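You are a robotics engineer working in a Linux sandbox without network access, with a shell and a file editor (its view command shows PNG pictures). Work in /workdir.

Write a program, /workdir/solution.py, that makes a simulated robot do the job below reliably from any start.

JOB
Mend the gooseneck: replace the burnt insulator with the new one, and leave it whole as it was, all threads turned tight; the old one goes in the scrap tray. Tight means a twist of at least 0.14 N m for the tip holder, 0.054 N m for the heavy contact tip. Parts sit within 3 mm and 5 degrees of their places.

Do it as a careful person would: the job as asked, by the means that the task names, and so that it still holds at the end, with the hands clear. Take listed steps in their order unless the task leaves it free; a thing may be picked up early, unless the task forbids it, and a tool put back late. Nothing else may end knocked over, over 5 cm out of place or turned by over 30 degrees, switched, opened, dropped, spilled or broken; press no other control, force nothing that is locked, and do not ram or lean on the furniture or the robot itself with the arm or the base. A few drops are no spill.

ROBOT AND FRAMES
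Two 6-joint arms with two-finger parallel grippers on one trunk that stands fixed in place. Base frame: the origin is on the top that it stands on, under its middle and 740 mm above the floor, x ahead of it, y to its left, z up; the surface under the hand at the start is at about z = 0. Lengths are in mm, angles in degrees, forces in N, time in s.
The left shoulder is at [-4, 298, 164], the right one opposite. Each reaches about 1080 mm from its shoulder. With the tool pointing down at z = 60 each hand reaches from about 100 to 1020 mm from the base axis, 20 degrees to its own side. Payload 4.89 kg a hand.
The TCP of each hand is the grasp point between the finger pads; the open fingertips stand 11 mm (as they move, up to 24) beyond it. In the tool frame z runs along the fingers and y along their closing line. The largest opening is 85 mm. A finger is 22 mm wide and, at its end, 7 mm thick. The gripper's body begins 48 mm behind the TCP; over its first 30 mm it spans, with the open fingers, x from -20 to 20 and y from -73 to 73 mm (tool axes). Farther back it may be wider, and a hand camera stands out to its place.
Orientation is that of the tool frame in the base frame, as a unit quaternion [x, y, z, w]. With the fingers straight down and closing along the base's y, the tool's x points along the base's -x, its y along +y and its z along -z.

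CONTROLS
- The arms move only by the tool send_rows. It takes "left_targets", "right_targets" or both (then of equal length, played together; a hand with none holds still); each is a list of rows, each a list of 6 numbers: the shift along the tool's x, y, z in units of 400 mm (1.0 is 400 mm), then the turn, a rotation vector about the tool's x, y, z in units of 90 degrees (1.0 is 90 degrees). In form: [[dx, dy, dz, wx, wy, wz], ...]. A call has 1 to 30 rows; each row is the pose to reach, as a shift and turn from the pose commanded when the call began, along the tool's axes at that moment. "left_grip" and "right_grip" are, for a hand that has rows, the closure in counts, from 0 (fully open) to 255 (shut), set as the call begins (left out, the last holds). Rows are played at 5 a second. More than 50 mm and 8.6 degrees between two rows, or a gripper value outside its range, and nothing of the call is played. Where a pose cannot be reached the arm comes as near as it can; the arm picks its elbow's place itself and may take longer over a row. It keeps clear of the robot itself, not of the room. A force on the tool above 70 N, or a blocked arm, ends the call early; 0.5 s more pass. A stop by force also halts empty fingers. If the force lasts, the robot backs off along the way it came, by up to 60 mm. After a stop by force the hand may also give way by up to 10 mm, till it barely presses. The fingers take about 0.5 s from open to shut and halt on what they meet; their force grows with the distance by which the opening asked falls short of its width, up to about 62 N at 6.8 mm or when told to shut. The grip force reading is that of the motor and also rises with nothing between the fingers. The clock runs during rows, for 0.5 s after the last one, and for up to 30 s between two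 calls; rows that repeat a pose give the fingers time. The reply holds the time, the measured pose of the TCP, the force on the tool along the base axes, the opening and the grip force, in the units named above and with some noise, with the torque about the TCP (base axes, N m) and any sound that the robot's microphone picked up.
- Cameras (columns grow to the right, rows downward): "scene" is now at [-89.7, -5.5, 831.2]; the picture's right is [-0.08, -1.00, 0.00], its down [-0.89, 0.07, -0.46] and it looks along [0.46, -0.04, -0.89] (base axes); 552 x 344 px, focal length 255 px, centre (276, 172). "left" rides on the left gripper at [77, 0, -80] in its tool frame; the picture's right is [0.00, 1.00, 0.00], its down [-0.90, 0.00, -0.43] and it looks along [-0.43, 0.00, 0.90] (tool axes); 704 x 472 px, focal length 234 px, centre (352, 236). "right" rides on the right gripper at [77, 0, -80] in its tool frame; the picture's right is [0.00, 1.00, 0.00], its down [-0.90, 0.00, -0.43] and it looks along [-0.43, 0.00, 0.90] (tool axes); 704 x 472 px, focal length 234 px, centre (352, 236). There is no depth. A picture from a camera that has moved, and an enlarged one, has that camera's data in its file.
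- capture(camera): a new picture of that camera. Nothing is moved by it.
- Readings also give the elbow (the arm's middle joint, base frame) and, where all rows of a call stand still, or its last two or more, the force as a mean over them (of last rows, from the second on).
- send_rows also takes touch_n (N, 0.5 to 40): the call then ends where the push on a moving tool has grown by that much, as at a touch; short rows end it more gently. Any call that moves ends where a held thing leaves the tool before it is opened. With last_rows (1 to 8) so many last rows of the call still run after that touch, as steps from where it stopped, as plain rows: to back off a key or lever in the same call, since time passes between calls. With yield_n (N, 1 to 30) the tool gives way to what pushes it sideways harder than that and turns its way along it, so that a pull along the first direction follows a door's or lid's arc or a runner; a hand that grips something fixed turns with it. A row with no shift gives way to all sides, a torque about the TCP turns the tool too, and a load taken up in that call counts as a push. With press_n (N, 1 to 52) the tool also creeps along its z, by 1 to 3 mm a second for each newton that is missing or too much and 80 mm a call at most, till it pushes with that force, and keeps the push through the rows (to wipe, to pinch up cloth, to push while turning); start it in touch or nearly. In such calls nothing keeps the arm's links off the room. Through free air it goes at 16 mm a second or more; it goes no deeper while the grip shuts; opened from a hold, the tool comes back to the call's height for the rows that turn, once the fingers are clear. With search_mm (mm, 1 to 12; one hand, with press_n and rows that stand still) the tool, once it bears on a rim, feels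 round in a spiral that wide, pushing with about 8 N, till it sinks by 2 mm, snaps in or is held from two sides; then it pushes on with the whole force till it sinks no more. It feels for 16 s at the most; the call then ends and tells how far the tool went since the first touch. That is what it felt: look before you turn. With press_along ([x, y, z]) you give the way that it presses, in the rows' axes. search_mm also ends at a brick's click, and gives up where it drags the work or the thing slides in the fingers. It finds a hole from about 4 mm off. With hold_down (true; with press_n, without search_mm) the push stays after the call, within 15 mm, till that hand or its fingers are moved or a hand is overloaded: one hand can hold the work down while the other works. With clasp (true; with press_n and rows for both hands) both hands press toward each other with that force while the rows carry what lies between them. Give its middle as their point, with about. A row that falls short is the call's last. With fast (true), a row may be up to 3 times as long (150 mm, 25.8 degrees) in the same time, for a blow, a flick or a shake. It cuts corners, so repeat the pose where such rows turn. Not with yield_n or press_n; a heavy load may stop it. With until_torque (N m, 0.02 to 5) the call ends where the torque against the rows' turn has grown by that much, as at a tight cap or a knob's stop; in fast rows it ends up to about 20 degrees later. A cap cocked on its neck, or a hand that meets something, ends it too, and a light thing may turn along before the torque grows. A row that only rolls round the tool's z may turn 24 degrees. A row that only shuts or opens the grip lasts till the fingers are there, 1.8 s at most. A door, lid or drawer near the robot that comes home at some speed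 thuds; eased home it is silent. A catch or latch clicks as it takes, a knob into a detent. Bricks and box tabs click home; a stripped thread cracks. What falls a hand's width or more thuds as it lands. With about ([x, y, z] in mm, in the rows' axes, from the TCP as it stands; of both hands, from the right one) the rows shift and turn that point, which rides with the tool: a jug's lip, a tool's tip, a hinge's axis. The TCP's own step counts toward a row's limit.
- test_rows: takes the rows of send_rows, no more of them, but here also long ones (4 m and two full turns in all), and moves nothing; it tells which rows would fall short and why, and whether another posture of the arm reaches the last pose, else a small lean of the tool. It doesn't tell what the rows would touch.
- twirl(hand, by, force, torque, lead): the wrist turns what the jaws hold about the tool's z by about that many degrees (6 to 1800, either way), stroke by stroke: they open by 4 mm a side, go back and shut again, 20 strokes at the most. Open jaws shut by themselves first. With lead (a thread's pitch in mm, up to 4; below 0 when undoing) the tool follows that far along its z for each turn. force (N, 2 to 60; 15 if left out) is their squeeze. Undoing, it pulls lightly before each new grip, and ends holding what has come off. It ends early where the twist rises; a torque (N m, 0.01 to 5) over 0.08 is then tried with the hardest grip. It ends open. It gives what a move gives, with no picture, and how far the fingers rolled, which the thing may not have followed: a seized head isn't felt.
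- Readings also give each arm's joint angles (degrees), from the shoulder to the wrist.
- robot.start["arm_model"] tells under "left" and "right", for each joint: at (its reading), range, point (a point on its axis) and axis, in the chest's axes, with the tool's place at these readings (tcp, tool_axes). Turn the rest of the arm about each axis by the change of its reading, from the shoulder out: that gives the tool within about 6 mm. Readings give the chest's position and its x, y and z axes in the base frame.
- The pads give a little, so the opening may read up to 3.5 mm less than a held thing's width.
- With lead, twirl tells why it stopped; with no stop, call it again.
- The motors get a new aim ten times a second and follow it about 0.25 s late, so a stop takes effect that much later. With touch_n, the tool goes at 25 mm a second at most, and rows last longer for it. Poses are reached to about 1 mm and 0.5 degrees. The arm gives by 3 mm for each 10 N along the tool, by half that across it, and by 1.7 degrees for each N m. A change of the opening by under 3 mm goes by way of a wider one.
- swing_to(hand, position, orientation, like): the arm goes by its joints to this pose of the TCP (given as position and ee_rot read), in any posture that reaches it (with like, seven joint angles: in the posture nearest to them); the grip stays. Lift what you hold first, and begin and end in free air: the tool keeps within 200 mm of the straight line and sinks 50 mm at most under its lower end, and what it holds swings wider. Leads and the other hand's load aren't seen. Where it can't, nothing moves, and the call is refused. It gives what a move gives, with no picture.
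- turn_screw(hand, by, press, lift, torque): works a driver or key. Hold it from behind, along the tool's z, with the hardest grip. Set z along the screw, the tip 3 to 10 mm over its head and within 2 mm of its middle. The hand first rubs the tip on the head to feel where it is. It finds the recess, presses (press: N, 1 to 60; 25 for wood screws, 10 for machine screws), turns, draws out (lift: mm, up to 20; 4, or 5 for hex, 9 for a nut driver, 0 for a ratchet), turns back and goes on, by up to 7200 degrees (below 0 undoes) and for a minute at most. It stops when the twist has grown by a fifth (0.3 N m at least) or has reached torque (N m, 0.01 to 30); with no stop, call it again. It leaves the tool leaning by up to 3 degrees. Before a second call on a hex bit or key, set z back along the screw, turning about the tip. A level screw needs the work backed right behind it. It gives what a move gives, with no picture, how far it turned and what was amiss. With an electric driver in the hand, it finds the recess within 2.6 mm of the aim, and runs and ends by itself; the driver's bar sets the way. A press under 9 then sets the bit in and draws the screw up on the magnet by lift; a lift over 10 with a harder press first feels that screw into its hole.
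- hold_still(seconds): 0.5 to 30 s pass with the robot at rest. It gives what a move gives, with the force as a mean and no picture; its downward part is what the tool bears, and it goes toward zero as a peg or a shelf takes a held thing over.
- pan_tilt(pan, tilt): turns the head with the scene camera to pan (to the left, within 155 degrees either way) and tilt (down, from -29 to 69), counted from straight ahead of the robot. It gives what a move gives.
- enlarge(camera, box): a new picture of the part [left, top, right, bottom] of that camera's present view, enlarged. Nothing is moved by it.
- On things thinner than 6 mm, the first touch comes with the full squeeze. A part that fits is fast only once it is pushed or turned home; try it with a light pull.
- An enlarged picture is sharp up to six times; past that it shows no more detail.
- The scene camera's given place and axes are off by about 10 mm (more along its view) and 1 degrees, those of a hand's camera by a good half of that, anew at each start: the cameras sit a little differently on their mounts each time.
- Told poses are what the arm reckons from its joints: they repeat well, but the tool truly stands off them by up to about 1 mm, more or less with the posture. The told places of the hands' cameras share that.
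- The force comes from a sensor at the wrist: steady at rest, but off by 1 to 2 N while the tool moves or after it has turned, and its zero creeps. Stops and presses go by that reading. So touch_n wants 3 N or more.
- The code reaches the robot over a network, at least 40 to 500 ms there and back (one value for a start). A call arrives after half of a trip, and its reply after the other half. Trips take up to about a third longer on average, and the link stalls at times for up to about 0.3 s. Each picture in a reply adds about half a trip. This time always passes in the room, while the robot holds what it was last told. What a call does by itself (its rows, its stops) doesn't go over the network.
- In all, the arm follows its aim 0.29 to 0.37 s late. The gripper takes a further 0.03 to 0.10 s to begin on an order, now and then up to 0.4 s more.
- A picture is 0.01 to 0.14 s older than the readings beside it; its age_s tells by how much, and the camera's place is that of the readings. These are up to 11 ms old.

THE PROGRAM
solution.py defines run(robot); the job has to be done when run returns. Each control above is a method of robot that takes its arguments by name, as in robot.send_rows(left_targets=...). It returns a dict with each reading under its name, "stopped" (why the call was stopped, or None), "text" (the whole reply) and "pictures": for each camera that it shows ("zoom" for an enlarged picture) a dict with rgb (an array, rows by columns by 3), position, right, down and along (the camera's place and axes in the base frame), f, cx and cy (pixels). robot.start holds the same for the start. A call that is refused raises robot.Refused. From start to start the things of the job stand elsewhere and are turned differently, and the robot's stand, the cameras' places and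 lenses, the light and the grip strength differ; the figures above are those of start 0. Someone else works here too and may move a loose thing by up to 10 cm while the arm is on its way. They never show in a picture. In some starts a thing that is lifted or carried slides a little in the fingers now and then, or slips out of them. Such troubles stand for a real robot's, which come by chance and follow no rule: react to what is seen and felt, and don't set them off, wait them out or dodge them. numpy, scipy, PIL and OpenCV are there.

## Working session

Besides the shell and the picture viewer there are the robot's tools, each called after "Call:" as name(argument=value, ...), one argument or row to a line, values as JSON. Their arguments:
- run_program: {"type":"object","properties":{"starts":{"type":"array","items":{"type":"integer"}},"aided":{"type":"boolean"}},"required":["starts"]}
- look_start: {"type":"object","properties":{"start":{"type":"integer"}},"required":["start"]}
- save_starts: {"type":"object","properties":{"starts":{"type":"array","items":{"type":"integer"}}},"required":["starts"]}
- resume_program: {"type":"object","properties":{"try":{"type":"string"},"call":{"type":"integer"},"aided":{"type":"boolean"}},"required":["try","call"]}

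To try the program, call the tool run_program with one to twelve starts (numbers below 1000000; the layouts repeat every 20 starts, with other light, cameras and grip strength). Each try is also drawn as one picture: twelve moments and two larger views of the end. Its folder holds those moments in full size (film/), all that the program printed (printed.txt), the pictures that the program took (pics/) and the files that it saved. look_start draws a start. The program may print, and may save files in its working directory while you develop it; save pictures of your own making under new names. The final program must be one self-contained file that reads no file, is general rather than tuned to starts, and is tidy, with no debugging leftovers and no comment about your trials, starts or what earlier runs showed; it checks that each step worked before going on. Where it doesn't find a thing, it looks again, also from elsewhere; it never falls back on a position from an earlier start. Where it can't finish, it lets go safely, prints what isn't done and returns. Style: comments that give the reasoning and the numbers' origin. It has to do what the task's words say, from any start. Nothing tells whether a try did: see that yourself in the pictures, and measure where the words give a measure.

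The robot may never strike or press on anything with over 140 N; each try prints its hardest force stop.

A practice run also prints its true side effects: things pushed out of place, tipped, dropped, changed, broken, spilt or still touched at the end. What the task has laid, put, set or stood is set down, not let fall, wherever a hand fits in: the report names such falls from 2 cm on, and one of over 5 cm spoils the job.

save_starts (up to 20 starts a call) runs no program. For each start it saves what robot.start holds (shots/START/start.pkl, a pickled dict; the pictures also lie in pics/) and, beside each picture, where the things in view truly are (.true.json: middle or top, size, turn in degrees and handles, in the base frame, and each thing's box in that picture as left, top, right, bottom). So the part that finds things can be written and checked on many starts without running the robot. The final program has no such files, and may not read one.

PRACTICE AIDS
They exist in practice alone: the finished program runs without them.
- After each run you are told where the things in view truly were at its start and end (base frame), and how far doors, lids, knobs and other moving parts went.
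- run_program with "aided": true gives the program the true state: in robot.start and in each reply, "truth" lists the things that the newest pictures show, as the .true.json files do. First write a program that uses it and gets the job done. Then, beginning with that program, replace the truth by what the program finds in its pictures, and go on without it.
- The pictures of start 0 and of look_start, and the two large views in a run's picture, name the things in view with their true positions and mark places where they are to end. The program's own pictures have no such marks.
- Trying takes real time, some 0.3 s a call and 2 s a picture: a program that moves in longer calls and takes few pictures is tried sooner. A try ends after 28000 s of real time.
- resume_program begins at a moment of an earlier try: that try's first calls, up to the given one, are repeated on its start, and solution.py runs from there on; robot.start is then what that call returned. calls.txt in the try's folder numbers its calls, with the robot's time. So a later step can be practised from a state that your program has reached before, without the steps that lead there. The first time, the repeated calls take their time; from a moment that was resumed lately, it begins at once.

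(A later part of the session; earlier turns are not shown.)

Call:
run_program(
  starts=[43,47,50,52,54,57],
  aided=true,
)

```text
start 43: the program ran to its end; ended at 880 s after 578 calls; force stops 0; side effects: none; picture: runs/021_start43/film.png
truly, at the start (base frame, mm): new insulator middle [244.0, -8.0, 16.0], turned 122.0 degrees; nozzle seat ring middle [300.0, -50.0, 101.0], turned -90.0 degrees; heavy contact tip middle [300.0, -50.0, 159.0], turned -90.0 degrees; long nozzle middle [300.0, -50.0, 142.0], turned -90.0 degrees; burnt insulator middle [300.0, -50.0, 101.0], turned -90.0 degrees; neck scrap top [300.0, 90.0, 4.0], turned -90.0 degrees; leaflet middle [583.0, -94.0, 133.0], turned -82.0 degrees; knurled nut middle [500.0, 245.0, 8.0], turned -90.0 degrees; rubber spacer middle [445.0, 245.0, 6.0], turned -90.0 degrees; knurled nut middle [500.0, 300.0, 8.0], turned -90.0 degrees; scrap tray middle [300.0, 90.0, 13.0], turned -90.0 degrees; rubber spacer middle [445.0, 300.0, 6.0], turned -90.0 degrees
truly, at the end (base frame, mm): new insulator middle [300.0, -50.0, 101.0], turned 126.0 degrees; nozzle seat ring middle [300.0, -50.0, 101.0], turned -48.0 degrees; heavy contact tip middle [300.0, -50.0, 159.0], turned 24.0 degrees; long nozzle middle [300.0, -50.0, 142.0], turned -88.0 degrees; burnt insulator middle [304.0, 89.0, 20.0], turned -157.0 degrees; neck scrap top [300.0, 90.0, 4.0], turned -90.0 degrees; scrap tray middle [300.0, 90.0, 13.0], turned -90.0 degrees; parts board middle [325.0, -200.0, 7.0], turned -90.0 degrees; leaflet middle [583.0, -94.0, 133.0], turned -82.0 degrees
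Setback: test drop
Setback: test drop
Setback: test drop
The gooseneck is mended and the burnt insulator is in the scrap tray.

start 47: the program ran to its end; ended at 797 s after 534 calls; force stops 0; side effects: none; picture: runs/021_start47/film.png
truly, at the start (base frame, mm): new insulator middle [291.0, -97.0, 24.0], turned -74.0 degrees; nozzle seat ring middle [300.0, -50.0, 101.0], turned -90.0 degrees; heavy contact tip middle [300.0, -50.0, 159.0], turned -90.0 degrees; long nozzle middle [300.0, -50.0, 142.0], turned -90.0 degrees; burnt insulator middle [300.0, -50.0, 101.0], turned -90.0 degrees; neck scrap top [300.0, 90.0, 4.0], turned -90.0 degrees; leaflet middle [567.0, -98.0, 133.0], turned -78.0 degrees; knurled nut middle [500.0, 245.0, 8.0], turned -90.0 degrees; rubber spacer middle [445.0, 245.0, 6.0], turned -90.0 degrees; scrap tray middle [300.0, 90.0, 13.0], turned -90.0 degrees; knurled nut middle [500.0, 300.0, 8.0], turned -90.0 degrees; rubber spacer middle [445.0, 300.0, 6.0], turned -90.0 degrees
truly, at the end (base frame, mm): new insulator middle [300.0, -50.0, 101.0], turned -149.0 degrees; nozzle seat ring middle [300.0, -50.0, 101.0], turned 151.0 degrees; heavy contact tip middle [300.0, -50.0, 159.0], turned 86.0 degrees; long nozzle middle [300.0, -50.0, 142.0], turned -89.0 degrees; burnt insulator middle [300.0, 90.0, 20.0], turned -140.0 degrees; neck scrap top [300.0, 90.0, 4.0], turned -90.0 degrees; scrap tray middle [300.0, 90.0, 13.0], turned -90.0 degrees; parts board middle [325.0, -200.0, 7.0], turned -90.0 degrees; leaflet middle [567.0, -98.0, 133.0], turned -78.0 degrees
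Setback: test drop
Setback: test drop
Setback: stopped in row 8 (left hand): the held thing left the tool; the commanded pose is now the measured one
The gooseneck is mended and the burnt insulator is in the scrap tray.

start 50: the program ran to its end; ended at 896 s after 680 calls; force stops 0; side effects: none; picture: runs/021_start50/film.png
truly, at the start (base frame, mm): new insulator middle [318.0, -98.0, 16.0], turned 41.0 degrees; nozzle seat ring middle [250.0, -100.0, 101.0], turned -90.0 degrees; long nozzle middle [250.0, -100.0, 142.0], turned -90.0 degrees; burnt insulator middle [250.0, -100.0, 101.0], turned -90.0 degrees; neck scrap top [250.0, 40.0, 4.0], turned -90.0 degrees; leaflet middle [540.0, -229.0, 133.0], turned -85.0 degrees; knurled nut middle [450.0, 195.0, 8.0], turned -90.0 degrees; rubber spacer middle [395.0, 195.0, 6.0], turned -90.0 degrees; knurled nut middle [450.0, 250.0, 8.0], turned -90.0 degrees
truly, at the end (base frame, mm): new insulator middle [250.0, -100.0, 101.0], turned 72.0 degrees; nozzle seat ring middle [250.0, -100.0, 101.0], turned -144.0 degrees; heavy contact tip middle [250.0, -100.0, 159.0], turned -102.0 degrees; long nozzle middle [250.0, -101.0, 142.0], turned 26.0 degrees; burnt insulator middle [253.0, 41.0, 20.0], turned -78.0 degrees; neck scrap top [250.0, 40.0, 4.0], turned -90.0 degrees; scrap tray middle [250.0, 40.0, 13.0], turned -90.0 degrees; parts board middle [275.0, -250.0, 7.0], turned -90.0 degrees; leaflet middle [540.0, -229.0, 133.0], turned -85.0 degrees
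Setback: test drop
Setback: test drop
Setback: test drop
Setback: the seat ring is not where it was
The gooseneck is mended and the burnt insulator is in the scrap tray.

start 52: the program ran to its end; ended at 1128 s after 852 calls; force stops 0; side effects: none; picture: runs/021_start52/film.png
truly, at the start (base frame, mm): new insulator middle [264.0, -179.0, 13.0], turned -174.0 degrees; nozzle seat ring middle [300.0, -100.0, 101.0], turned -90.0 degrees; heavy contact tip middle [300.0, -100.0, 159.0], turned -90.0 degrees; long nozzle middle [300.0, -100.0, 142.0], turned -90.0 degrees; burnt insulator middle [300.0, -100.0, 101.0], turned -90.0 degrees; neck scrap top [300.0, 40.0, 4.0], turned -90.0 degrees; leaflet middle [607.0, -189.0, 133.0], turned -93.0 degrees; knurled nut middle [500.0, 195.0, 8.0], turned -90.0 degrees; rubber spacer middle [445.0, 195.0, 6.0], turned -90.0 degrees; scrap tray middle [300.0, 40.0, 13.0], turned -90.0 degrees
truly, at the end (base frame, mm): new insulator middle [300.0, -100.0, 101.0], turned -56.0 degrees; nozzle seat ring middle [300.0, -99.0, 101.0], turned -83.0 degrees; heavy contact tip middle [300.0, -100.0, 159.0], turned -159.0 degrees; long nozzle middle [301.0, -100.0, 142.0], turned -82.0 degrees; burnt insulator middle [301.0, 39.0, 20.0], turned -165.0 degrees; neck scrap top [300.0, 40.0, 4.0], turned -90.0 degrees; scrap tray middle [300.0, 40.0, 13.0], turned -90.0 degrees; parts board middle [222.0, -281.0, 7.0], turned -88.0 degrees; leaflet middle [607.0, -189.0, 133.0], turned -93.0 degrees
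Setback: test drop
Setback: test drop
Setback: test drop
The gooseneck is mended and the burnt insulator is in the scrap tray.

start 54: the program ran to its end; ended at 1171 s after 688 calls; force stops 0; side effects: none; picture: runs/021_start54/film.png
truly, at the start (base frame, mm): new insulator middle [207.0, -143.0, 16.0], turned -32.0 degrees; nozzle seat ring middle [300.0, -50.0, 101.0], turned -90.0 degrees; heavy contact tip middle [300.0, -50.0, 159.0], turned -90.0 degrees; long nozzle middle [300.0, -50.0, 142.0], turned -90.0 degrees; burnt insulator middle [300.0, -50.0, 101.0], turned -90.0 degrees; neck scrap top [300.0, 90.0, 4.0], turned -90.0 degrees; leaflet middle [615.0, -121.0, 133.0], turned -93.0 degrees; parts board middle [325.0, -200.0, 7.0], turned -90.0 degrees; knurled nut middle [500.0, 245.0, 8.0], turned -90.0 degrees; rubber spacer middle [445.0, 245.0, 6.0], turned -90.0 degrees
truly, at the end (base frame, mm): new insulator middle [300.0, -50.0, 101.0], turned -15.0 degrees; nozzle seat ring middle [301.0, -50.0, 101.0], turned -102.0 degrees; heavy contact tip middle [300.0, -50.0, 159.0], turned 25.0 degrees; long nozzle middle [301.0, -50.0, 142.0], turned -88.0 degrees; burnt insulator middle [301.0, 90.0, 20.0], turned 73.0 degrees; neck scrap top [300.0, 90.0, 4.0], turned -90.0 degrees; scrap tray middle [300.0, 90.0, 13.0], turned -90.0 degrees; parts board middle [325.0, -200.0, 7.0], turned -90.0 degrees; leaflet middle [615.0, -121.0, 133.0], turned -93.0 degrees
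Setback: test drop
Setback: test drop
Setback: test drop
Setback: the burnt insulator is not where it was
The gooseneck is mended and the burnt insulator is in the scrap tray.

start 57: the program ran to its end; ended at 857 s after 749 calls; force stops 0; side effects: none; picture: runs/021_start57/film.png
truly, at the start (base frame, mm): new insulator middle [278.0, -139.0, 24.0], turned 51.0 degrees; nozzle seat ring middle [250.0, -100.0, 101.0], turned -90.0 degrees; heavy contact tip middle [250.0, -100.0, 159.0], turned -90.0 degrees; long nozzle middle [250.0, -100.0, 142.0], turned -90.0 degrees; burnt insulator middle [250.0, -100.0, 101.0], turned -90.0 degrees; neck scrap top [250.0, 40.0, 4.0], turned -90.0 degrees; leaflet middle [526.0, -95.0, 133.0], turned -100.0 degrees; knurled nut middle [450.0, 195.0, 8.0], turned -90.0 degrees; rubber spacer middle [395.0, 195.0, 6.0], turned -90.0 degrees; scrap tray middle [250.0, 40.0, 13.0], turned -90.0 degrees
truly, at the end (base frame, mm): new insulator middle [250.0, -100.0, 101.0], turned 129.0 degrees; nozzle seat ring middle [250.0, -100.0, 101.0], turned -112.0 degrees; heavy contact tip middle [250.0, -100.0, 159.0], turned -41.0 degrees; long nozzle middle [251.0, -100.0, 142.0], turned -55.0 degrees; burnt insulator middle [250.0, 39.0, 20.0], turned -105.0 degrees; neck scrap top [250.0, 40.0, 4.0], turned -90.0 degrees; scrap tray middle [250.0, 40.0, 13.0], turned -90.0 degrees; parts board middle [275.0, -250.0, 7.0], turned -90.0 degrees; leaflet middle [526.0, -95.0, 133.0], turned -100.0 degrees
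Setback: test drop
Setback: test drop
Setback: test drop
The gooseneck is mended and the burnt insulator is in the scrap tray.
```

```bash
cd /workdir; grep -h -B2 -A1 "not where it was\|left the tool" runs/021*/log.txt | cut -c1-160; grep -h "nudge" runs/021*/log.txt; for p in nozzle "gas diffuser" "tip holder" "seat ring" "burnt insulator" "new insulator"; do for k in confirm in_hand on_neck examine; do echo -n "$p $k: "; grep -h "\] $k $p" runs/017*/log.txt runs/02[01]*/log.txt | sed -E "s/.*\] $k $p //" | awk -v k=$k '{print (k=="in_hand" && $2>$1)?$2:$1}' | sort -n | awk '$1>0.25{a[++n]=$1} END{print n, a[1],a[2],a[3],a[int(n/2)]}'; done; done
```

```text
[230 330s] confirm burnt insulator 0.65 [-0.03  0.2   0.  ]   T[300.0, -50.0, 101.0] 0
[232 332s] closed burnt insulator 20.80 [-0.55 -0.17  0.09] 48.37 [ 0.  0. -1.] 0.00 36.80 [-0.    0.   38.31]
[239 346s] PRINT Setback: stopped in row 8 (left hand): the held thing left the tool; the commanded pose is now the measured one
[250 361s] on_neck burnt insulator 0.09 [0.97 0.62 0.1 ] 1.90   T[378.0, -93.0, 16.0] 0
--
[305 416s] STEP put on the seat ring
[311 423s] confirm seat ring 0.03 [7.41 5.   0.  ]   T[142.0, -99.0, 5.0] 0
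[311 423s] PRINT Setback: the seat ring is not where it was
[321 439s] on_neck seat ring 0.34 [-0.44 -0.02 -3.21] 0.79   T[142.0, -99.0, 5.0] 0
--
[575 987s] set burnt insulator [0.35 0.14 0.19] 169.98
[587 1003s] confirm burnt insulator 0.18 [ 7.82 -1.08  0.  ]   T[393.0, -170.0, 26.0] 100
[587 1003s] PRINT Setback: the burnt insulator is not where it was
[597 1026s] on_neck burnt insulator 0.05 [ 0.84 -0.06 15.8 ] 0.68   T[393.0, -170.0, 26.0] 100
[377 514s] nudge tip holder [341.28  57.45  31.89] [329.63  13.99  31.89] 180.00
[515 883s] nudge burnt insulator [ 376.9  -124.14   35.98] [ 331.9  -124.14   35.98] 165.00
nozzle confirm: 107 0.51 0.70 0.70 0.87
nozzle in_hand: 49 0.71 0.74 0.75 0.87
nozzle on_neck: 27 0.57 0.64 0.83 0.89
nozzle examine: 9 0.73 0.74 0.75 0.76
gas diffuser confirm: 104 0.54 0.60 0.62 0.79
gas diffuser in_hand: 45 0.54 0.60 0.63 0.77
gas diffuser on_neck: 23 0.62 0.72 0.72 0.77
gas diffuser examine: 7 0.74 0.77 0.79 0.79
tip holder confirm: 134 0.62 0.63 0.63 0.81
tip holder in_hand: 47 0.58 0.61 0.67 0.78
tip holder on_neck: 24 0.70 0.76 0.76 0.82
tip holder examine: 11 0.71 0.74 0.78 0.82
seat ring confirm: 98 0.62 0.63 0.65 0.80
seat ring in_hand: 41 0.55 0.64 0.68 0.76
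seat ring on_neck: 25 0.34 0.76 0.78 0.84
seat ring examine: 11 0.30 0.31 0.77 0.83
burnt insulator confirm: 119 0.51 0.54 0.56 0.72
burnt insulator in_hand: 33 0.45 0.45 0.51 0.66
burnt insulator on_neck:     
burnt insulator examine: 9 0.70 0.72 0.74 0.74
new insulator confirm: 61 0.60 0.61 0.62 0.75
new insulator in_hand: 30 0.55 0.58 0.62 0.74
new insulator on_neck: 24 0.69 0.76 0.77 0.81
new insulator examine: 26 0.49 0.71 0.72 0.81
```

```bash
cd /workdir && wc -l dev/src/* && cat dev/build.py && cat dev/src/a_shapes.py dev/src/b_models.py
```

```text
  206 dev/src/a_shapes.py
  122 dev/src/b_models.py
  213 dev/src/c_vision.py
  150 dev/src/d_hand.py
  371 dev/src/e_bench.py
  535 dev/src/f_job.py
 1597 total
import sys,glob,re
s=''.join(open(f).read() for f in sorted(glob.glob('/workdir/dev/src/*.py')))
if sys.argv[1]=='dev':
    s+=open('/workdir/dev/devtail.py').read()
    for f in sys.argv[2:]: s+=open(f).read()
else: s=''.join(l for l in s.splitlines(True) if not l.lstrip().startswith('dev('))
open('/workdir/solution.py','w').write(s)
compile(s,'solution.py','exec'); print(len(s.splitlines()),'lines')
import functools
import itertools

import cv2
import numpy as np
from scipy.spatial.transform import Rotation

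UP = np.array([0.0, 0.0, 1.0])
FLIP = np.diag([-1.0, 1.0, -1.0])


class Stuck(Exception):
    """The job cannot go on."""


class Setback(Exception):
    """A step went wrong in a way that a fresh look and a new attempt can mend."""


# ---------------------------------------------------------------- poses

def unit(v):
    return v / (np.linalg.norm(v, axis=-1, keepdims=True) + 1e-12)


def turn(rotvec):
    """The matrix of a rotation vector in degrees."""
    return cv2.Rodrigues(np.radians(np.asarray(rotvec, float)))[0]


def rotvec_of(matrix):
    return Rotation.from_matrix(matrix).as_rotvec(degrees=True)


def angle_between(a, b):
    return np.degrees(np.arctan2(np.linalg.norm(np.cross(a, b)), a @ b))


def swing(a, b):
    """The shortest rotation that takes direction a to direction b."""
    return turn(unit(np.cross(a, b)) * angle_between(a, b))


def tilted(R, tilt):
    """These axes, turned the shortest way until z is that far from upright."""
    return turn(unit(np.cross(R[:, 2], UP)) * (angle_between(R[:, 2], UP) - tilt)) @ R


def wrapped(angle, middle=0.0, period=360):
    return (angle - middle + period / 2) % period - period / 2 + middle


def pointing_down(yaw):
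    """The tool's axes with the fingers straight down. At yaw 0 the camera is on the robot's side."""
    return turn(yaw * UP) @ FLIP


class Pose:
    """A frame: its origin p and its axes, the columns of R."""

    def __init__(self, p=(0, 0, 0), R=np.eye(3)):
        self.p, self.R = np.array(p, float), np.array(R, float)

    def __matmul__(self, other):
        return Pose(self.outward(other.p), self.R @ other.R)

    @property
    def axis(self):
        return self.R[:, 2]

    @property
    def tilt(self):
        return angle_between(self.axis, UP)

    @property
    def upper_side(self):
        """The angle about the axis, from x, of the side that is highest."""
        return np.degrees(np.arctan2(self.R[2, 1], self.R[2, 0]))

    def inverse(self):
        return Pose(-self.p @ self.R, self.R.T)

    def outward(self, points):
        return np.asarray(points) @ self.R.T + self.p

    def inward(self, points):
        return (np.asarray(points) - self.p) @ self.R

    def shifted(self, by):
        return Pose(self.p + by, self.R)

    def at_height(self, z):
        return Pose([self.p[0], self.p[1], z], self.R)


# ---------------------------------------------------------------- shapes

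class Turned:
    """A round or six-sided piece. The profile lists (radius, z) counter-clockwise round its section;
    a hexagon's radius is that of its corners, which lie on x, so that two flats face along y."""

    CELL, BORDER = 0.25, 6.0

    def __init__(self, colour, profile, sides=40, at=(0, 0, 0)):
        self.colour, self.sides, self.at = colour, sides, np.array(at, float)
        self.profile = profile = np.array(profile, float)
        around = np.arange(sides) * 2 * np.pi / sides
        self.loops = self.at + [np.c_[r * np.cos(around), r * np.sin(around), np.full(sides, z)] for r, z in profile]
        # Distances to the profile are tabled once, mirrored so that the axis does not count as a surface.
        self.low = np.array([-profile[:, 0].max(), profile[:, 1].min()]) - self.BORDER
        self.high = profile.max(0) + self.BORDER
        section = np.zeros(np.ceil((self.high - self.low) / self.CELL + 2).astype(int)[::-1], np.uint8)
        for side in (1, -1):
            cv2.fillPoly(section, [np.rint((profile * [side, 1] - self.low) / self.CELL).astype(np.int32)], 1)
        self.table = self.CELL * (cv2.distanceTransform(1 - section, cv2.DIST_L2, 5)
                                  - cv2.distanceTransform(section, cv2.DIST_L2, 5))

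    def moved(self, by):
        return Turned(self.colour, self.profile, self.sides, self.at + by)

    def distance(self, points):
        points = points - self.at
        x, y = np.abs(points[..., 0]), np.abs(points[..., 1])
        radius = np.maximum(x + y / 3 ** 0.5, 2 * y / 3 ** 0.5) if self.sides == 6 else np.hypot(x, y)
        r, z = np.minimum(radius, self.high[0]), np.clip(points[..., 2], self.low[1], self.high[1])
        tabled = self.table[((z - self.low[1]) / self.CELL + 0.5).astype(int),
                            ((r - self.low[0]) / self.CELL + 0.5).astype(int)]
        return tabled + np.hypot(radius - r, points[..., 2] - z)


class Box:
    """A block between two opposite corners."""

    def __init__(self, colour, a, b):
        self.colour, self.low, self.high = colour, np.minimum(a, b).astype(float), np.maximum(a, b).astype(float)
        middle, half = (self.low + self.high)[:2] / 2, (self.high - self.low)[:2] / 2
        corners = half * [[1, 1], [-1, 1], [-1, -1], [1, -1]]
        self.loops = np.array([np.c_[middle + scale * corners, np.full(4, z)] for scale, z in
                               ((0, self.low[2]), (1, self.low[2]), (1, self.high[2]), (0, self.high[2]))])

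    def distance(self, points):
        beyond = np.maximum(self.low - points, points - self.high)
        return np.linalg.norm(np.maximum(beyond, 0), axis=-1) + np.minimum(beyond.max(-1), 0)

    def skin(self, step):
        """Points on the surface, at most step apart."""
        lines = [np.linspace(a, b, int(np.ceil((b - a) / step)) + 1) for a, b in zip(self.low, self.high)]
        points = np.stack(np.meshgrid(*lines), -1).reshape(-1, 3)
        return points[self.distance(points) > -1e-6]


class Shape:
    """Pieces that move as one, with sample points on all edges of their facets."""

    def __init__(self, *pieces, step=1.6):
        self.pieces = pieces
        samples = []
        for number, piece in enumerate(pieces):
            here = piece.loops
            beside, above = np.roll(here, -1, 1), np.roll(here, -1, 0)
            facet = unit(np.cross(np.roll(above, -1, 1) - here, above - beside))
            for ends, neighbour in ((beside, np.roll(facet, 1, 0)), (above, np.roll(facet, 1, 1))):
                for a, b, m, n in zip(*(v.reshape(-1, 3) for v in (here, ends, facet, neighbour))):
                    length = np.linalg.norm(b - a)
                    if length > 0.01 and m @ m > 0.5 and n @ n > 0.5:
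                        count = max(1, round(length / step))
                        samples += [np.r_[a + (b - a) * (k + 0.5) / count, unit(b - a), m, n, length / count, number]
                                    for k in range(count)]
        samples = np.array(samples)
        self.points, self.tangents, self.normals, self.neighbours = np.hsplit(samples[:, :12], 4)
        self.lengths, self.owners = samples[:, 12], samples[:, 13].astype(int)
        # Facets that meet at over 30 degrees are lit differently enough to show a line.
        self.crease = (self.normals * self.neighbours).sum(1) < np.cos(np.radians(30))
        self.middle = (self.points.min(0) + self.points.max(0)) / 2
        self.radius = np.linalg.norm(self.points - self.middle, axis=1).max()
        self.height = self.points[:, 2].max()

    def distance(self, points):
        return np.min([piece.distance(points) for piece in self.pieces], axis=0)

    def resting(self, R, spot):
        """The pose with these axes that has the middle over the spot and the lowest point at its height."""
        middle = R @ self.middle
        return Pose(spot - [middle[0], middle[1], (self.points @ R[2]).min()], R)

    def seen_from(self, eye):
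        """The samples that show as lines from there, and a thinned set of those that show plain surface."""
        sight = eye - self.points
        one, other = (sight * self.normals).sum(1) > 0, (sight * self.neighbours).sum(1) > 0
        lines = np.flatnonzero((one != other) | (self.crease & one))
        plain = np.flatnonzero(one & other)
        plain = plain[::max(1, len(plain) // 70)]
        both = np.r_[lines, plain]
        starts, rays = self.points[both], unit(sight[both]) + 1e-9
        free = np.ones(len(both), bool)
        for piece in self.pieces:
            # Each sight line is probed only where it crosses the piece's bounding box.
            bounds = np.array([piece.loops.min((0, 1)), piece.loops.max((0, 1))])
            crossings = (bounds[:, None] - starts) / rays
            enter, leave = np.maximum(crossings.min(0).max(1), 0), crossings.max(0).min(1)
            near = np.flatnonzero(free & (leave > enter + 0.8))
            probes = starts[near] + rays[near] * np.linspace(enter[near], leave[near], 22)[1:-1, :, None]
            free[near] = piece.distance(probes).min(0) > -0.4
        return lines[free[:len(lines)]], plain[free[len(lines):]]


# ---------------------------------------------------------------- the gooseneck and its surroundings
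# All sizes are the things' own, in mm, measured in close pictures to about 0.2 mm.

# Ranges of log(red / green), log(blue / green) and log(green), each less the bench's value, which takes
# out the camera's exposure and colour cast. They span a material's lit and shaded sides.
COLOURS = {
    "blue": ((-0.35, -0.10), (0.28, 0.60), (-1.5, -0.4)),
    "dark": ((-0.13, -0.03), (0.11, 0.22), (-1.5, -0.5)),
    "red": ((0.62, 1.40), (-0.05, 0.12), (-2.2, -0.2)),
    "brass": ((0.10, 0.32), (-1.10, -0.25), (-2.5, 0.0)),
    "copper": ((0.25, 0.65), (-0.50, -0.10), (-2.7, 0.0)),
    "pink": ((0.13, 0.33), (-0.01, 0.11), (-1.6, 0.15)),
    "steel": ((-0.10, 0.00), (0.04, 0.19), (-1.4, 0.2)),
    "white": ((-0.04, 0.03), (0.00, 0.08), (-1.0, 0.45)),
    "burnt": ((0.00, 0.60), (-0.03, 0.11), (-3.0, -0.95)),
}


def sleeve(colour, bore, *steps):
    """A tube made of (radius, top) steps, each with a 0.7 mm chamfer on its upper edge."""
    profile, z = [(bore, 0)], 0
    for radius, top in steps:
        profile += [(radius, z), (radius, top - 0.7), (radius - 0.7, top)]
        z = top
    return Turned(colour, profile + [(bore, z)])


def rod(colour, *outline, sides=40):
    return Turned(colour, [(0, outline[0][1]), *outline, (0, outline[-1][1])], sides)


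class Part:
    """A loose part. Its frame has the origin in the middle of its foot and z along its axis.

    seat: the height of its foot on the neck.   width: the jaws' opening on it.
    bite: how far over the foot the fingertips end when they come along the axis.
    waist: the same when they come from the side, where the pads' 22 mm have to miss a wider foot.
    lying: the tilt of its axis when it lies on its side."""

    def __init__(self, name, pieces, seat, width, bite, waist, lying, reversible=False):
        self.name, self.shape, self.seat, self.width = name, Shape(*pieces), seat, width
        self.bite, self.waist, self.lying, self.reversible = bite, waist, lying, reversible
        self.six_sided = pieces[0].sides == 6
        self.spins = range(0, 360, 60 if self.six_sided else 10)
        self.girth = 2 * np.hypot(*self.shape.points[:, :2].T).max()
        self.waist_width = 2 * pieces[1].profile[:, 0].max() if self.six_sided else width
        self.top = seat + self.shape.height

    def reversed(self, pose):
        return pose @ Pose(self.shape.height * UP, FLIP)


NEW, BURNT = (Part(name, [sleeve(colour, 7.35, (14.0, 10.8), (10.5, 31.6))], 85.1, 20.8, 14.0, 22.5, 100)
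              for name, colour in (("new insulator", "white"), ("burnt insulator", "burnt")))
RING = Part("seat ring", [sleeve("steel", 10.85, (15.6, 9.6))], 96.2, 30.9, 1.5, 10.5, 90, reversible=True)
# The contact tip stays in its holder: the diffuser's 13.9 mm bore passes over the tip's 13.1 mm corners.
HOLDER = Part("tip holder", [rod("brass", (10.3, 0), (10.3, 13.9), sides=6),
                             rod("brass", (6.6, 13.9), (6.6, 33.2), (6.0, 33.8)),
                             rod("copper", (6.55, 33.8), (6.55, 50.9), (3.6, 58.0), sides=6)],
              116.7, 17.6, 2.5, 25.5, 95)
DIFFUSER = Part("gas diffuser", [sleeve("pink", 6.95, (10.1, 18.6))], 130.9, 20.0, 2.5, 10.5, 90, reversible=True)
NOZZLE = Part("nozzle", [Turned("copper", [(11.3, 0), (14, 0), (14, 36), (13.2, 54), (10.6, 72.1), (8.45, 72.1),
                                           (11.3, 46)])], 106.0, 28.0, 20.5, 28.0, 90)
TIP_WIDTH, TIP_BITE = 11.3, 36.0

# The stand, in a frame on the bench under the neck's axis.
PLATE = Box("blue", (-39.4, -49.6, 0), (39.4, 49.6, 7.8))
BLOCK = Box("blue", (-18.7, -21.3, 7.8), (18.7, 21.3, 40.7))
SCREWS = [rod("steel", (5.5, 7.8), (5.5, 9.4), (4.1, 9.4), (4.1, 13.0), sides=20).moved((x, y, 0))
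          for x in (-28.1, 28.1) for y in (-38.1, 38.1)]
CLAMP_SCREW = Box("steel", (-27, -5.5, 19), (-18.7, 5.5, 31))
STUD_TOP = 125.6
POST = [rod("blue", (12.1, 40.7), (12.1, 78)), rod("brass", (12.6, 78), (12.6, 85)),
        rod("brass", (7.05, 85), (7.05, 116), (6.05, 117)), rod("brass", (4.9, 117), (4.9, 124.7), (4.0, STUD_TOP))]
FOOT = Shape(PLATE, BLOCK, *SCREWS)
BOARD = Shape(Box("dark", (-85, -60, 0), (85, 60, 13)), step=4)
TRAY = Shape(Box("red", (-60, -50, 0), (60, 50, 4)),
             *(Box("red", (x * side, y * side, 4), (60 * side, 50 * side, 25))
               for x, y in ((-60, 47), (57, -50)) for side in (1, -1)), step=4)


@functools.lru_cache(maxsize=None)
def gooseneck(*parts):
    """The stand with these parts on their seats."""
    fitted = [piece.moved(part.seat * UP) for part in parts for piece in part.shape.pieces]
    return Shape(*FOOT.pieces, *POST, *fitted)


# ---------------------------------------------------------------- the gripper

# The camera's place on the tool, as the robot's data give it; how it truly sits is measured at each start.
CAMERA_MOUNT = Pose([77, 0, -79.4], np.array([[0, 1, 0], [-0.90283, 0, -0.43], [-0.43, 0, 0.90283]]).T)


def fingertip(opening):
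    """How far the fingertips stand beyond the TCP: they swing on 57.5 mm links, from 11 mm when open to 24 mm."""
    return np.sqrt(57.5 ** 2 - (opening / 2 - 5.7) ** 2) - 33


def fingers(opening, grown=0.0):
    """Pad, back and knuckle of both fingers in the tool's frame."""
    tip, half = fingertip(opening) + grown, opening / 2
    return [Box("dark", (-wide - grown, side * (half + inner), tip - far),
                (wide + grown, side * (half + outer + grown), tip - near))
            for side in (1, -1)
            for wide, inner, outer, near, far in ((11, 0, 7.5, 0, 38), (8, 7, 14, 4, 38), (14, 2, 32, 38, 60))]


# The links and body as in the robot's data, and the camera round its place.
WRIST_BEHIND_TCP = 242
PALM = np.vstack([Box("dark", (-20, -73, -78), (20, 73, -48)).skin(7),
                  Shape(rod("dark", (38, -WRIST_BEHIND_TCP), (38, -78), sides=30), step=8).points,
                  Box("dark", (55, -25, -105), (100, 25, -58)).skin(7)])
# The space under a wrist joint: its 60 mm radius, and 55 mm for whatever else is on the bench.
WRIST_JOINT = Box("dark", (-60, -60, -115), (60, 60, -114)).skin(12)


@functools.lru_cache(maxsize=None)
def finger_points(*openings):
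    return np.vstack([box.skin(4) for opening in openings for box in fingers(opening)])
```

```bash
cd /workdir && cat dev/src/c_vision.py
```

```text
# ---------------------------------------------------------------- seeing

class View:
    """A picture with its camera. The camera's frame has x to the right, y down and z along the view."""

    BINS = 8

    def __init__(self, picture, tcp, error, bench):
        self.rgb, self.f = picture["rgb"], picture["f"]
        self.centre = np.array([picture["cx"], picture["cy"]]) - 0.5
        self.size = np.array(self.rgb.shape[1::-1])
        # The picture's axes have more digits than the tool's; its place is taken from the TCP's reading, so
        # that what is seen and where the hand is sent share one frame.
        self.tool = Pose(tcp, np.array([picture[k] for k in ("right", "down", "along")]).T @ CAMERA_MOUNT.R.T)
        self.told = self.tool @ CAMERA_MOUNT
        self.camera = self.told @ error
        # Logarithms make contrasts independent of the exposure; the offset keeps the grain of dark areas small.
        smooth = cv2.GaussianBlur(self.rgb.astype(np.float32), (0, 0), 0.9)
        level = np.log(smooth + 40)
        gx, gy = (cv2.Sobel(level, cv2.CV_32F, *order, scale=1 / 8) for order in ((1, 0), (0, 1)))
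        self.tensor = np.dstack([(gx * gx).sum(2), (gx * gy).sum(2), (gy * gy).sum(2)])
        self.grain = 3.5 * np.sqrt(np.median(self.tensor[::4, ::4, 0] + self.tensor[::4, ::4, 2])) + 0.004
        red, green, blue = np.log(smooth + 6).transpose(2, 0, 1)
        self.tint = np.dstack([red - green, blue - green, green])
        self.bench = np.median(self.tint[::4, ::4], axis=(0, 1)) if bench is None else bench
        self.cover = np.full(self.rgb.shape[:2], np.inf, np.float32)
        self.maps = {}

    def project(self, points, camera=None):
        local = (camera or self.camera).inward(points)
        return self.centre + self.f * local[..., :2] / np.maximum(local[..., 2:], 1)

    def on_level(self, pixels, z):
        """Where the sight lines of these pixels meet the height z."""
        rays = np.c_[(np.reshape(pixels, (-1, 2)) - self.centre) / self.f, np.ones(np.size(pixels) // 2)]
        rays = rays @ self.camera.R.T
        return self.camera.p + rays * (z - self.camera.p[2]) / np.minimum(rays[:, 2:], -1e-3)

    def scale(self, point):
        """Pixels for each mm at that point."""
        return self.f / max(self.camera.inward(point)[2], 1)

    def within(self, pixels, border=2):
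        return ((pixels >= border) & (pixels <= self.size - 1 - border)).all(-1)

    def index(self, pixels):
        whole = np.clip(np.rint(pixels), 0, self.size - 1).astype(int)
        return whole[..., 1], whole[..., 0]

    def hide(self, piece, pose):
        """Note that this piece covers what lies behind its middle."""
        points = pose.outward(piece.loops.reshape(-1, 3))
        depths = self.camera.inward(points)[:, 2]
        if depths.min() > 3:
            mask = np.zeros(self.cover.shape, np.uint8)
            cv2.fillConvexPoly(mask, cv2.convexHull(np.rint(self.project(points)).astype(np.int32)), 1)
            self.cover[(mask > 0) & (self.cover > depths.mean())] = depths.mean()

    def shows(self, points):
        pixels = self.project(points)
        return self.within(pixels) & (self.camera.inward(points)[..., 2] < self.cover[self.index(pixels)])

    def edge(self, tensor, nx, ny):
        """0 to 1: how clearly a line runs across the direction (nx, ny). Grain and corners count for nothing."""
        across = tensor[..., 0] * nx * nx + 2 * tensor[..., 1] * nx * ny + tensor[..., 2] * ny * ny
        total = tensor[..., 0] + tensor[..., 2]
        return (across / (total + 1e-12)) ** 3 * across / (across + self.grain ** 2)

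    def lines(self):
        """The pixels on a sharp line. The soft shadows here change by less than 0.02 a pixel."""
        return self.tensor[..., 0] + self.tensor[..., 2] > (self.grain + 0.02) ** 2

    def edge_maps(self, slack):
        """One map of lines for each direction, widened by slack pixels."""
        if slack not in self.maps:
            disc = cv2.getStructuringElement(cv2.MORPH_ELLIPSE, (2 * slack + 1,) * 2)
            maps = [self.edge(self.tensor, float(np.cos(a)), float(np.sin(a))).astype(np.float32)
                    for a in np.arange(self.BINS) * np.pi / self.BINS]
            self.maps[slack] = np.array([cv2.GaussianBlur(cv2.dilate(m, disc), (0, 0), 0.5 * slack) for m in maps])
        return self.maps[slack]

    def colour_map(self, colour):
        """0 to 1 for each pixel: how well it fits that colour, judged against the bench's."""
        if colour not in self.maps:
            low, high = np.array(COLOURS[colour], np.float32).T
            tint = self.tint - self.bench
            beyond = np.maximum(np.maximum(low - tint, tint - high), 0) / np.float32([0.04, 0.04, 0.12])
            self.maps[colour] = np.exp(-0.5 * (beyond ** 2).sum(2))
        return self.maps[colour]


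class Outline:
    """How a shape at a pose would show in a view."""

    def __init__(self, view, shape, pose):
        self.view, self.shape = view, shape
        lines, plain = shape.seen_from(pose.inward(view.camera.p))
        self.local, self.lengths = shape.points[lines], shape.lengths[lines]
        self.points = pose.outward(self.local)
        self.pixels = view.project(self.points)
        run = unit(view.project(pose.outward(self.local + 0.1 * shape.tangents[lines])) - self.pixels)
        self.normals = run[:, ::-1] * [1, -1]
        self.surface, self.owners = pose.outward(shape.points[plain]), shape.owners[plain]
        self.scale = view.scale(pose.outward(shape.middle))

    def profiles(self, offsets):
        """The picture's contrast and line clarity along each sample's normal."""
        spots = (self.pixels[:, None] + self.normals[:, None] * offsets[:, None]).astype(np.float32)
        tensor = cv2.remap(self.view.tensor, spots[..., 0], spots[..., 1], cv2.INTER_LINEAR)
        clarity = self.view.edge(tensor, self.normals[:, :1], self.normals[:, 1:])
        return np.sqrt(tensor[..., 0] + tensor[..., 2]), clarity

    def pull(self, blur):
        """For each sample: how many pixels away the lines within about blur mm lie, and the weight of that."""
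        sigma = max(blur * self.scale, 0.9)
        offsets = np.arange(-np.ceil(2.5 * sigma + 2), np.ceil(2.5 * sigma + 2) + 0.1, 1.0)
        contrast, clarity = self.profiles(offsets)
        before, here, after = contrast[:, :-2], contrast[:, 1:-1], contrast[:, 2:]
        crest = (here > before) & (here >= after)
        where = offsets[1:-1] + crest * 0.5 * (after - before) / np.maximum(2 * here - before - after, 1e-9)
        votes = crest * clarity[:, 1:-1] * np.exp(-0.5 * (where / sigma) ** 2)
        total = votes.sum(1) + 1e-9
        weights = np.minimum(total, 1) * self.lengths * self.view.shows(self.points)
        return (votes * where).sum(1) / total, weights / sigma

    def match(self):
        """0 to 1: the share of the lines that are there, lessened if the colour is wrong or much is hidden."""
        if len(self.points) == 0:
            return 0.0
        slack = max(0.2 * self.scale, 0.6)
        clarity = self.profiles(np.linspace(-slack, slack, 5))[1].max(1)
        shown = self.lengths * self.view.shows(self.points)
        lines = clarity @ shown / max(shown.sum(), 0.6 * self.lengths.sum())
        seen = self.view.shows(self.surface)
        colour = self.colour_fit(self.view.project(self.surface))[seen]
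        return float(lines * min(1.0, 0.3 + colour.sum() / max(len(colour), 1)))

    def colour_fit(self, pixels):
        fit = np.zeros(pixels.shape[:-1])
        for number, piece in enumerate(self.shape.pieces):
            own = self.owners == number
            fit[..., own] = self.view.colour_map(piece.colour)[self.view.index(pixels[..., own, :])]
        return fit

    def slide(self, reach):
        """Slide the outline over the picture by up to reach mm. Gives the best score and its shift in pixels."""
        view = self.view
        slack = max(1, round(max(0.8, 0.03 * self.shape.radius) * self.scale))
        count = int(reach * self.scale / (1.5 * slack)) + 1
        line = np.arange(-count, count + 1) * 1.5 * slack
        shifts = np.stack(np.meshgrid(line, line), -1).reshape(-1, 1, 2)
        along = np.cumsum(self.lengths)
        some = np.searchsorted(along, (np.arange(90) + 0.5) / 90 * along[-1])
        bins = np.rint(np.arctan2(*self.normals[some].T[::-1]) / np.pi * view.BINS).astype(int) % view.BINS
        pixels = self.pixels[some] + shifts
        rows, columns = view.index(pixels)
        shown = view.within(pixels) & (view.camera.inward(self.points[some])[:, 2] < view.cover[rows, columns])
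        scores = (view.edge_maps(slack)[bins, rows, columns] * shown).sum(1) / np.maximum(shown.sum(1), 0.7 * 90)
        best = np.argsort(scores)[-40:]
        colour = self.colour_fit(view.project(self.surface) + shifts[best]).sum(1) / max(len(self.surface), 1)
        scores = scores[best] * np.minimum(1.0, 0.3 + colour)
        return scores.max(), shifts[best[scores.argmax()], 0]


SLIDING = 6


def solve(arrange, spread, blurs):
    """Adjust some numbers, from zero, until the outlines lie on the pictures' lines.

    arrange(numbers) lists (view, camera, shape, pose); spread is how far each number may plausibly
    stray; blurs are the catching distances in mm, from coarse to fine."""
    spread = np.array(spread, float)
    numbers = np.zeros(len(spread))
    for blur in blurs:
        normal, gradient = np.diag(spread ** -2), -numbers * spread ** -2
        nudged = [arrange(numbers + 0.01 * step) for step in np.eye(len(numbers))]
        for k, (view, camera, shape, pose) in enumerate(arrange(numbers)):
            view.camera = camera
            outline = Outline(view, shape, pose)
            if blur < SLIDING:
                offsets, weights = outline.pull(blur)
            else:
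                score, shift = outline.slide(blur)
                offsets, weights = outline.normals @ shift, outline.lengths * score / outline.lengths.sum() * 5
            slopes = np.array([((view.project(other[k][3].outward(outline.local), other[k][1]) - outline.pixels)
                                * outline.normals).sum(1) / 0.01 for other in nudged])
            # Neighbouring samples share their errors: about 10 mm of line make one independent measurement.
            normal += (slopes * weights / 10) @ slopes.T
            gradient += (slopes * weights / 10) @ offsets
        numbers = numbers + np.linalg.solve(normal, gradient)
    return numbers


BLURS = (1.2, 1.0, 0.8, 0.6, 0.5, 0.4, 0.3, 0.3, 0.2, 0.2, 0.15, 0.15)


def fit(views, shape, pose, spread, axes=np.eye(3), blurs=BLURS):
    """Refine a pose. spread holds three shifts (mm) and three turns (degrees) in the given axes, 0 where fixed.
    Gives the match and the pose."""
    free = np.flatnonzero(spread)
    pivot = Pose(pose.outward(shape.middle), axes)
    relative = pivot.inverse() @ pose

    def posed(numbers):
        change = np.zeros(6)
        change[free] = numbers
        return pivot @ Pose(change[:3], turn(change[3:])) @ relative

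    best = posed(solve(lambda n: [(v, v.camera, shape, posed(n)) for v in views], np.array(spread)[free], blurs))
    return float(np.mean([Outline(v, shape, best).match() for v in views])), best
```

```bash
cd /workdir && cat dev/src/d_hand.py
```

```text
# ---------------------------------------------------------------- moving

# At this height of the TCP the foot of a held nozzle is 25 mm over the contact tip.
TRAVEL_Z = 245
# Steps in mm a row. The arm stops 0.3 s late, so that a touch at CREEP adds about 10 N.
SWIFT, STEADY, CREEP = 45, 5, 2
# Twice the force sensor's error while the tool moves.
TOUCH_N = 4


class Hand:
    """One arm: aim is the pose last commanded, pose the one last measured."""

    def __init__(self, robot, side):
        self.robot, self.side = robot, side
        self.shoulder = np.add(robot.start["chest position"], robot.start["arm_model"][side]["point"][0])
        self.read(robot.start)
        self.aim = self.pose
        self.blocked = []

    def read(self, reply, at_rest=False):
        side = self.side
        self.pose = Pose(reply[f"{side}_position"], Rotation.from_quat(reply[f"{side}_ee_rot"]).as_matrix())
        self.opening, self.twist = reply[f"{side}_gripper_width"], reply[f"{side}_moment"][2]
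        self.at_rest = at_rest

    def rest(self):
        if not self.at_rest:
            self.read(self.robot.hold_still(seconds=0.5), at_rest=True)

    def mid_yaw(self, tool):
        """The direction of the arm's plane, which passes the wrist at 133 mm. At this yaw the last joint is in
        the middle of its range of 175 degrees either way."""
        x, y, _ = tool.outward(-WRIST_BEHIND_TCP * UP) - self.shoulder
        return np.degrees(np.arctan2(y, x) + np.arcsin(133 / max(np.hypot(x, y), 133)))

    def angles(self, tool):
        """The tool's lean, as a rotation vector, and its yaw within the wrist's range."""
        lean = swing(-UP, tool.axis)
        return rotvec_of(lean), wrapped(rotvec_of(lean.T @ tool.R @ FLIP)[2], self.mid_yaw(tool))

    def wrist(self, tool):
        """About what the last joint reads at that pose."""
        return self.angles(tool)[1] - self.mid_yaw(tool)

    def joints(self, tool):
        """The places of the three wrist joints, from the hand to the forearm."""
        centre = tool.outward(-WRIST_BEHIND_TCP * UP)
        sideways = turn(self.mid_yaw(tool) * UP)[:, 1]
        back = centre - 100 * unit(np.cross(tool.axis, sideways))
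        return centre, back, back + 127 * sideways

    def within_range(self, tool):
        """A first test of the reach: upper arm and forearm span 817 mm, and the elbow is to stay a little bent."""
        stretch = self.joints(tool.at_height(TRAVEL_Z))[2] - self.shoulder
        return abs(self.wrist(tool)) < 160 and np.linalg.norm(stretch) < 812

    def points(self, tool, *openings):
        """Points on the gripper and the wrist, lowered by what they are to keep free beneath them."""
        return np.vstack([tool.outward(finger_points(*openings)) - UP, tool.outward(PALM) - 4 * UP,
                          *(WRIST_JOINT + joint for joint in self.joints(tool))])

    def route(self, start, goal, step, degrees=8.0):
        (lean, yaw), (last_lean, last_yaw) = self.angles(start), self.angles(goal)
        rotation = np.linalg.norm(last_lean - lean) + abs(last_yaw - yaw)
        count = int(np.ceil(max(np.linalg.norm(goal.p - start.p) / step, rotation / degrees, 1)))
        return [Pose(start.p + t * (goal.p - start.p),
                     turn(lean + t * (last_lean - lean)) @ pointing_down(yaw + t * (last_yaw - yaw)))
                for t in np.arange(1, count + 1) / count]

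    def rows(self, poses):
        rows, last = [], np.zeros(3)
        for pose in poses:
            step = self.aim.inverse() @ pose
            rotvec = rotvec_of(step.R)
            # Past half a turn the rotation vector has to go on growing rather than flip over.
            last = min(rotvec, rotvec - 360 * unit(rotvec), key=lambda v: np.linalg.norm(v - last))
            rows.append(np.r_[step.p / 400, last / 90].tolist())
        return {f"{self.side}_targets": rows}

    def send(self, poses, **options):
        """Play the poses. True if a touch or twist that was asked for ended them; any other stop is a setback."""
        for first in range(0, len(poses), 30):
            some = poses[first:first + 30]
            reply = self.robot.send_rows(**self.rows(some), **options)
            self.read(reply)
            stop = reply["stopped"] or next((key for key in reply if "out of reach" in key), None)
            if not stop:
                self.aim = some[-1]
            elif "on the row's line" in stop:
                step = self.aim.inverse() @ some[-1]
                share = np.clip(step.p @ self.aim.inward(self.pose.p) / (step.p @ step.p + 1e-9), 0, 1)
                self.aim = self.aim @ Pose(share * step.p, turn(share * rotvec_of(step.R)))
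                return True
            else:
                self.aim = self.pose
                if "torque grew" in stop:
                    return True
                self.blocked.append(some[-1])
                raise Setback(stop)
        return False

    def move(self, goal, step=SWIFT, **options):
        return self.send(self.route(self.aim, goal, step), **options)

    def roll(self, degrees, pitch=0.0, step=23.0, **options):
        """Turn about the upright tool's axis, counter-clockwise as seen from above, along a thread of that pitch."""
        count = int(np.ceil(abs(degrees) / step))
        return self.send([self.aim @ Pose(-pitch * angle / 360 * UP, turn(-angle * UP))
                          for angle in np.linspace(0, degrees, count + 1)[1:]], **options)

    def jaws(self, opening):
        """Each mm of opening is three counts."""
        self.send([self.aim], **{f"{self.side}_grip": int(np.clip(255 - 3 * opening, 0, 255))})

    def rise(self):
        if self.aim.p[2] < TRAVEL_Z - 3:
            self.move(self.aim.at_height(TRAVEL_Z))

    def travel(self, goal, z=TRAVEL_Z):
        """Go up until clear of the work, then on to that height over the goal."""
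        self.rise()
        # Each stop leaves the commanded pose a little uncertain; in free air the measured one shows where it is.
        drift = self.aim.inverse() @ self.pose
        if np.linalg.norm(drift.p) > 1.5 or np.linalg.norm(rotvec_of(drift.R)) > 0.7:
            self.rest()
            dev('drift', drift.p, rotvec_of(drift.R))
            self.aim = self.pose
        self.move(goal.at_height(z))

    def approach(self, goal, heights, way=UP):
        """Come down on the goal in stages; True if something is touched. The joints' friction leaves the tool up
        to 0.8 mm off, alike from one stage to the next, so each stage allows for what the last one missed."""
        miss = np.zeros(3)
        for height in heights:
            if self.move(goal.shifted(height * way + miss), STEADY, touch_n=TOUCH_N):
                return True
            miss = self.aim.p - self.pose.p
        return False

    def reaches(self, goal):
        """Whether the arm gets there from above. Where it has once been stopped, it does not try again."""
        if any(np.linalg.norm((goal.p - pose.p)[:2]) < 40 and angle_between(goal.axis, pose.axis) < 15
               for pose in self.blocked if pose.tilt < 160):
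            return False
        above = goal.at_height(max(goal.p[2], TRAVEL_Z))
        poses = self.route(self.aim, above, 200, 30) + self.route(above, goal, 40)
        return not any("fall short" in key for key in self.robot.test_rows(**self.rows(poses)))
```

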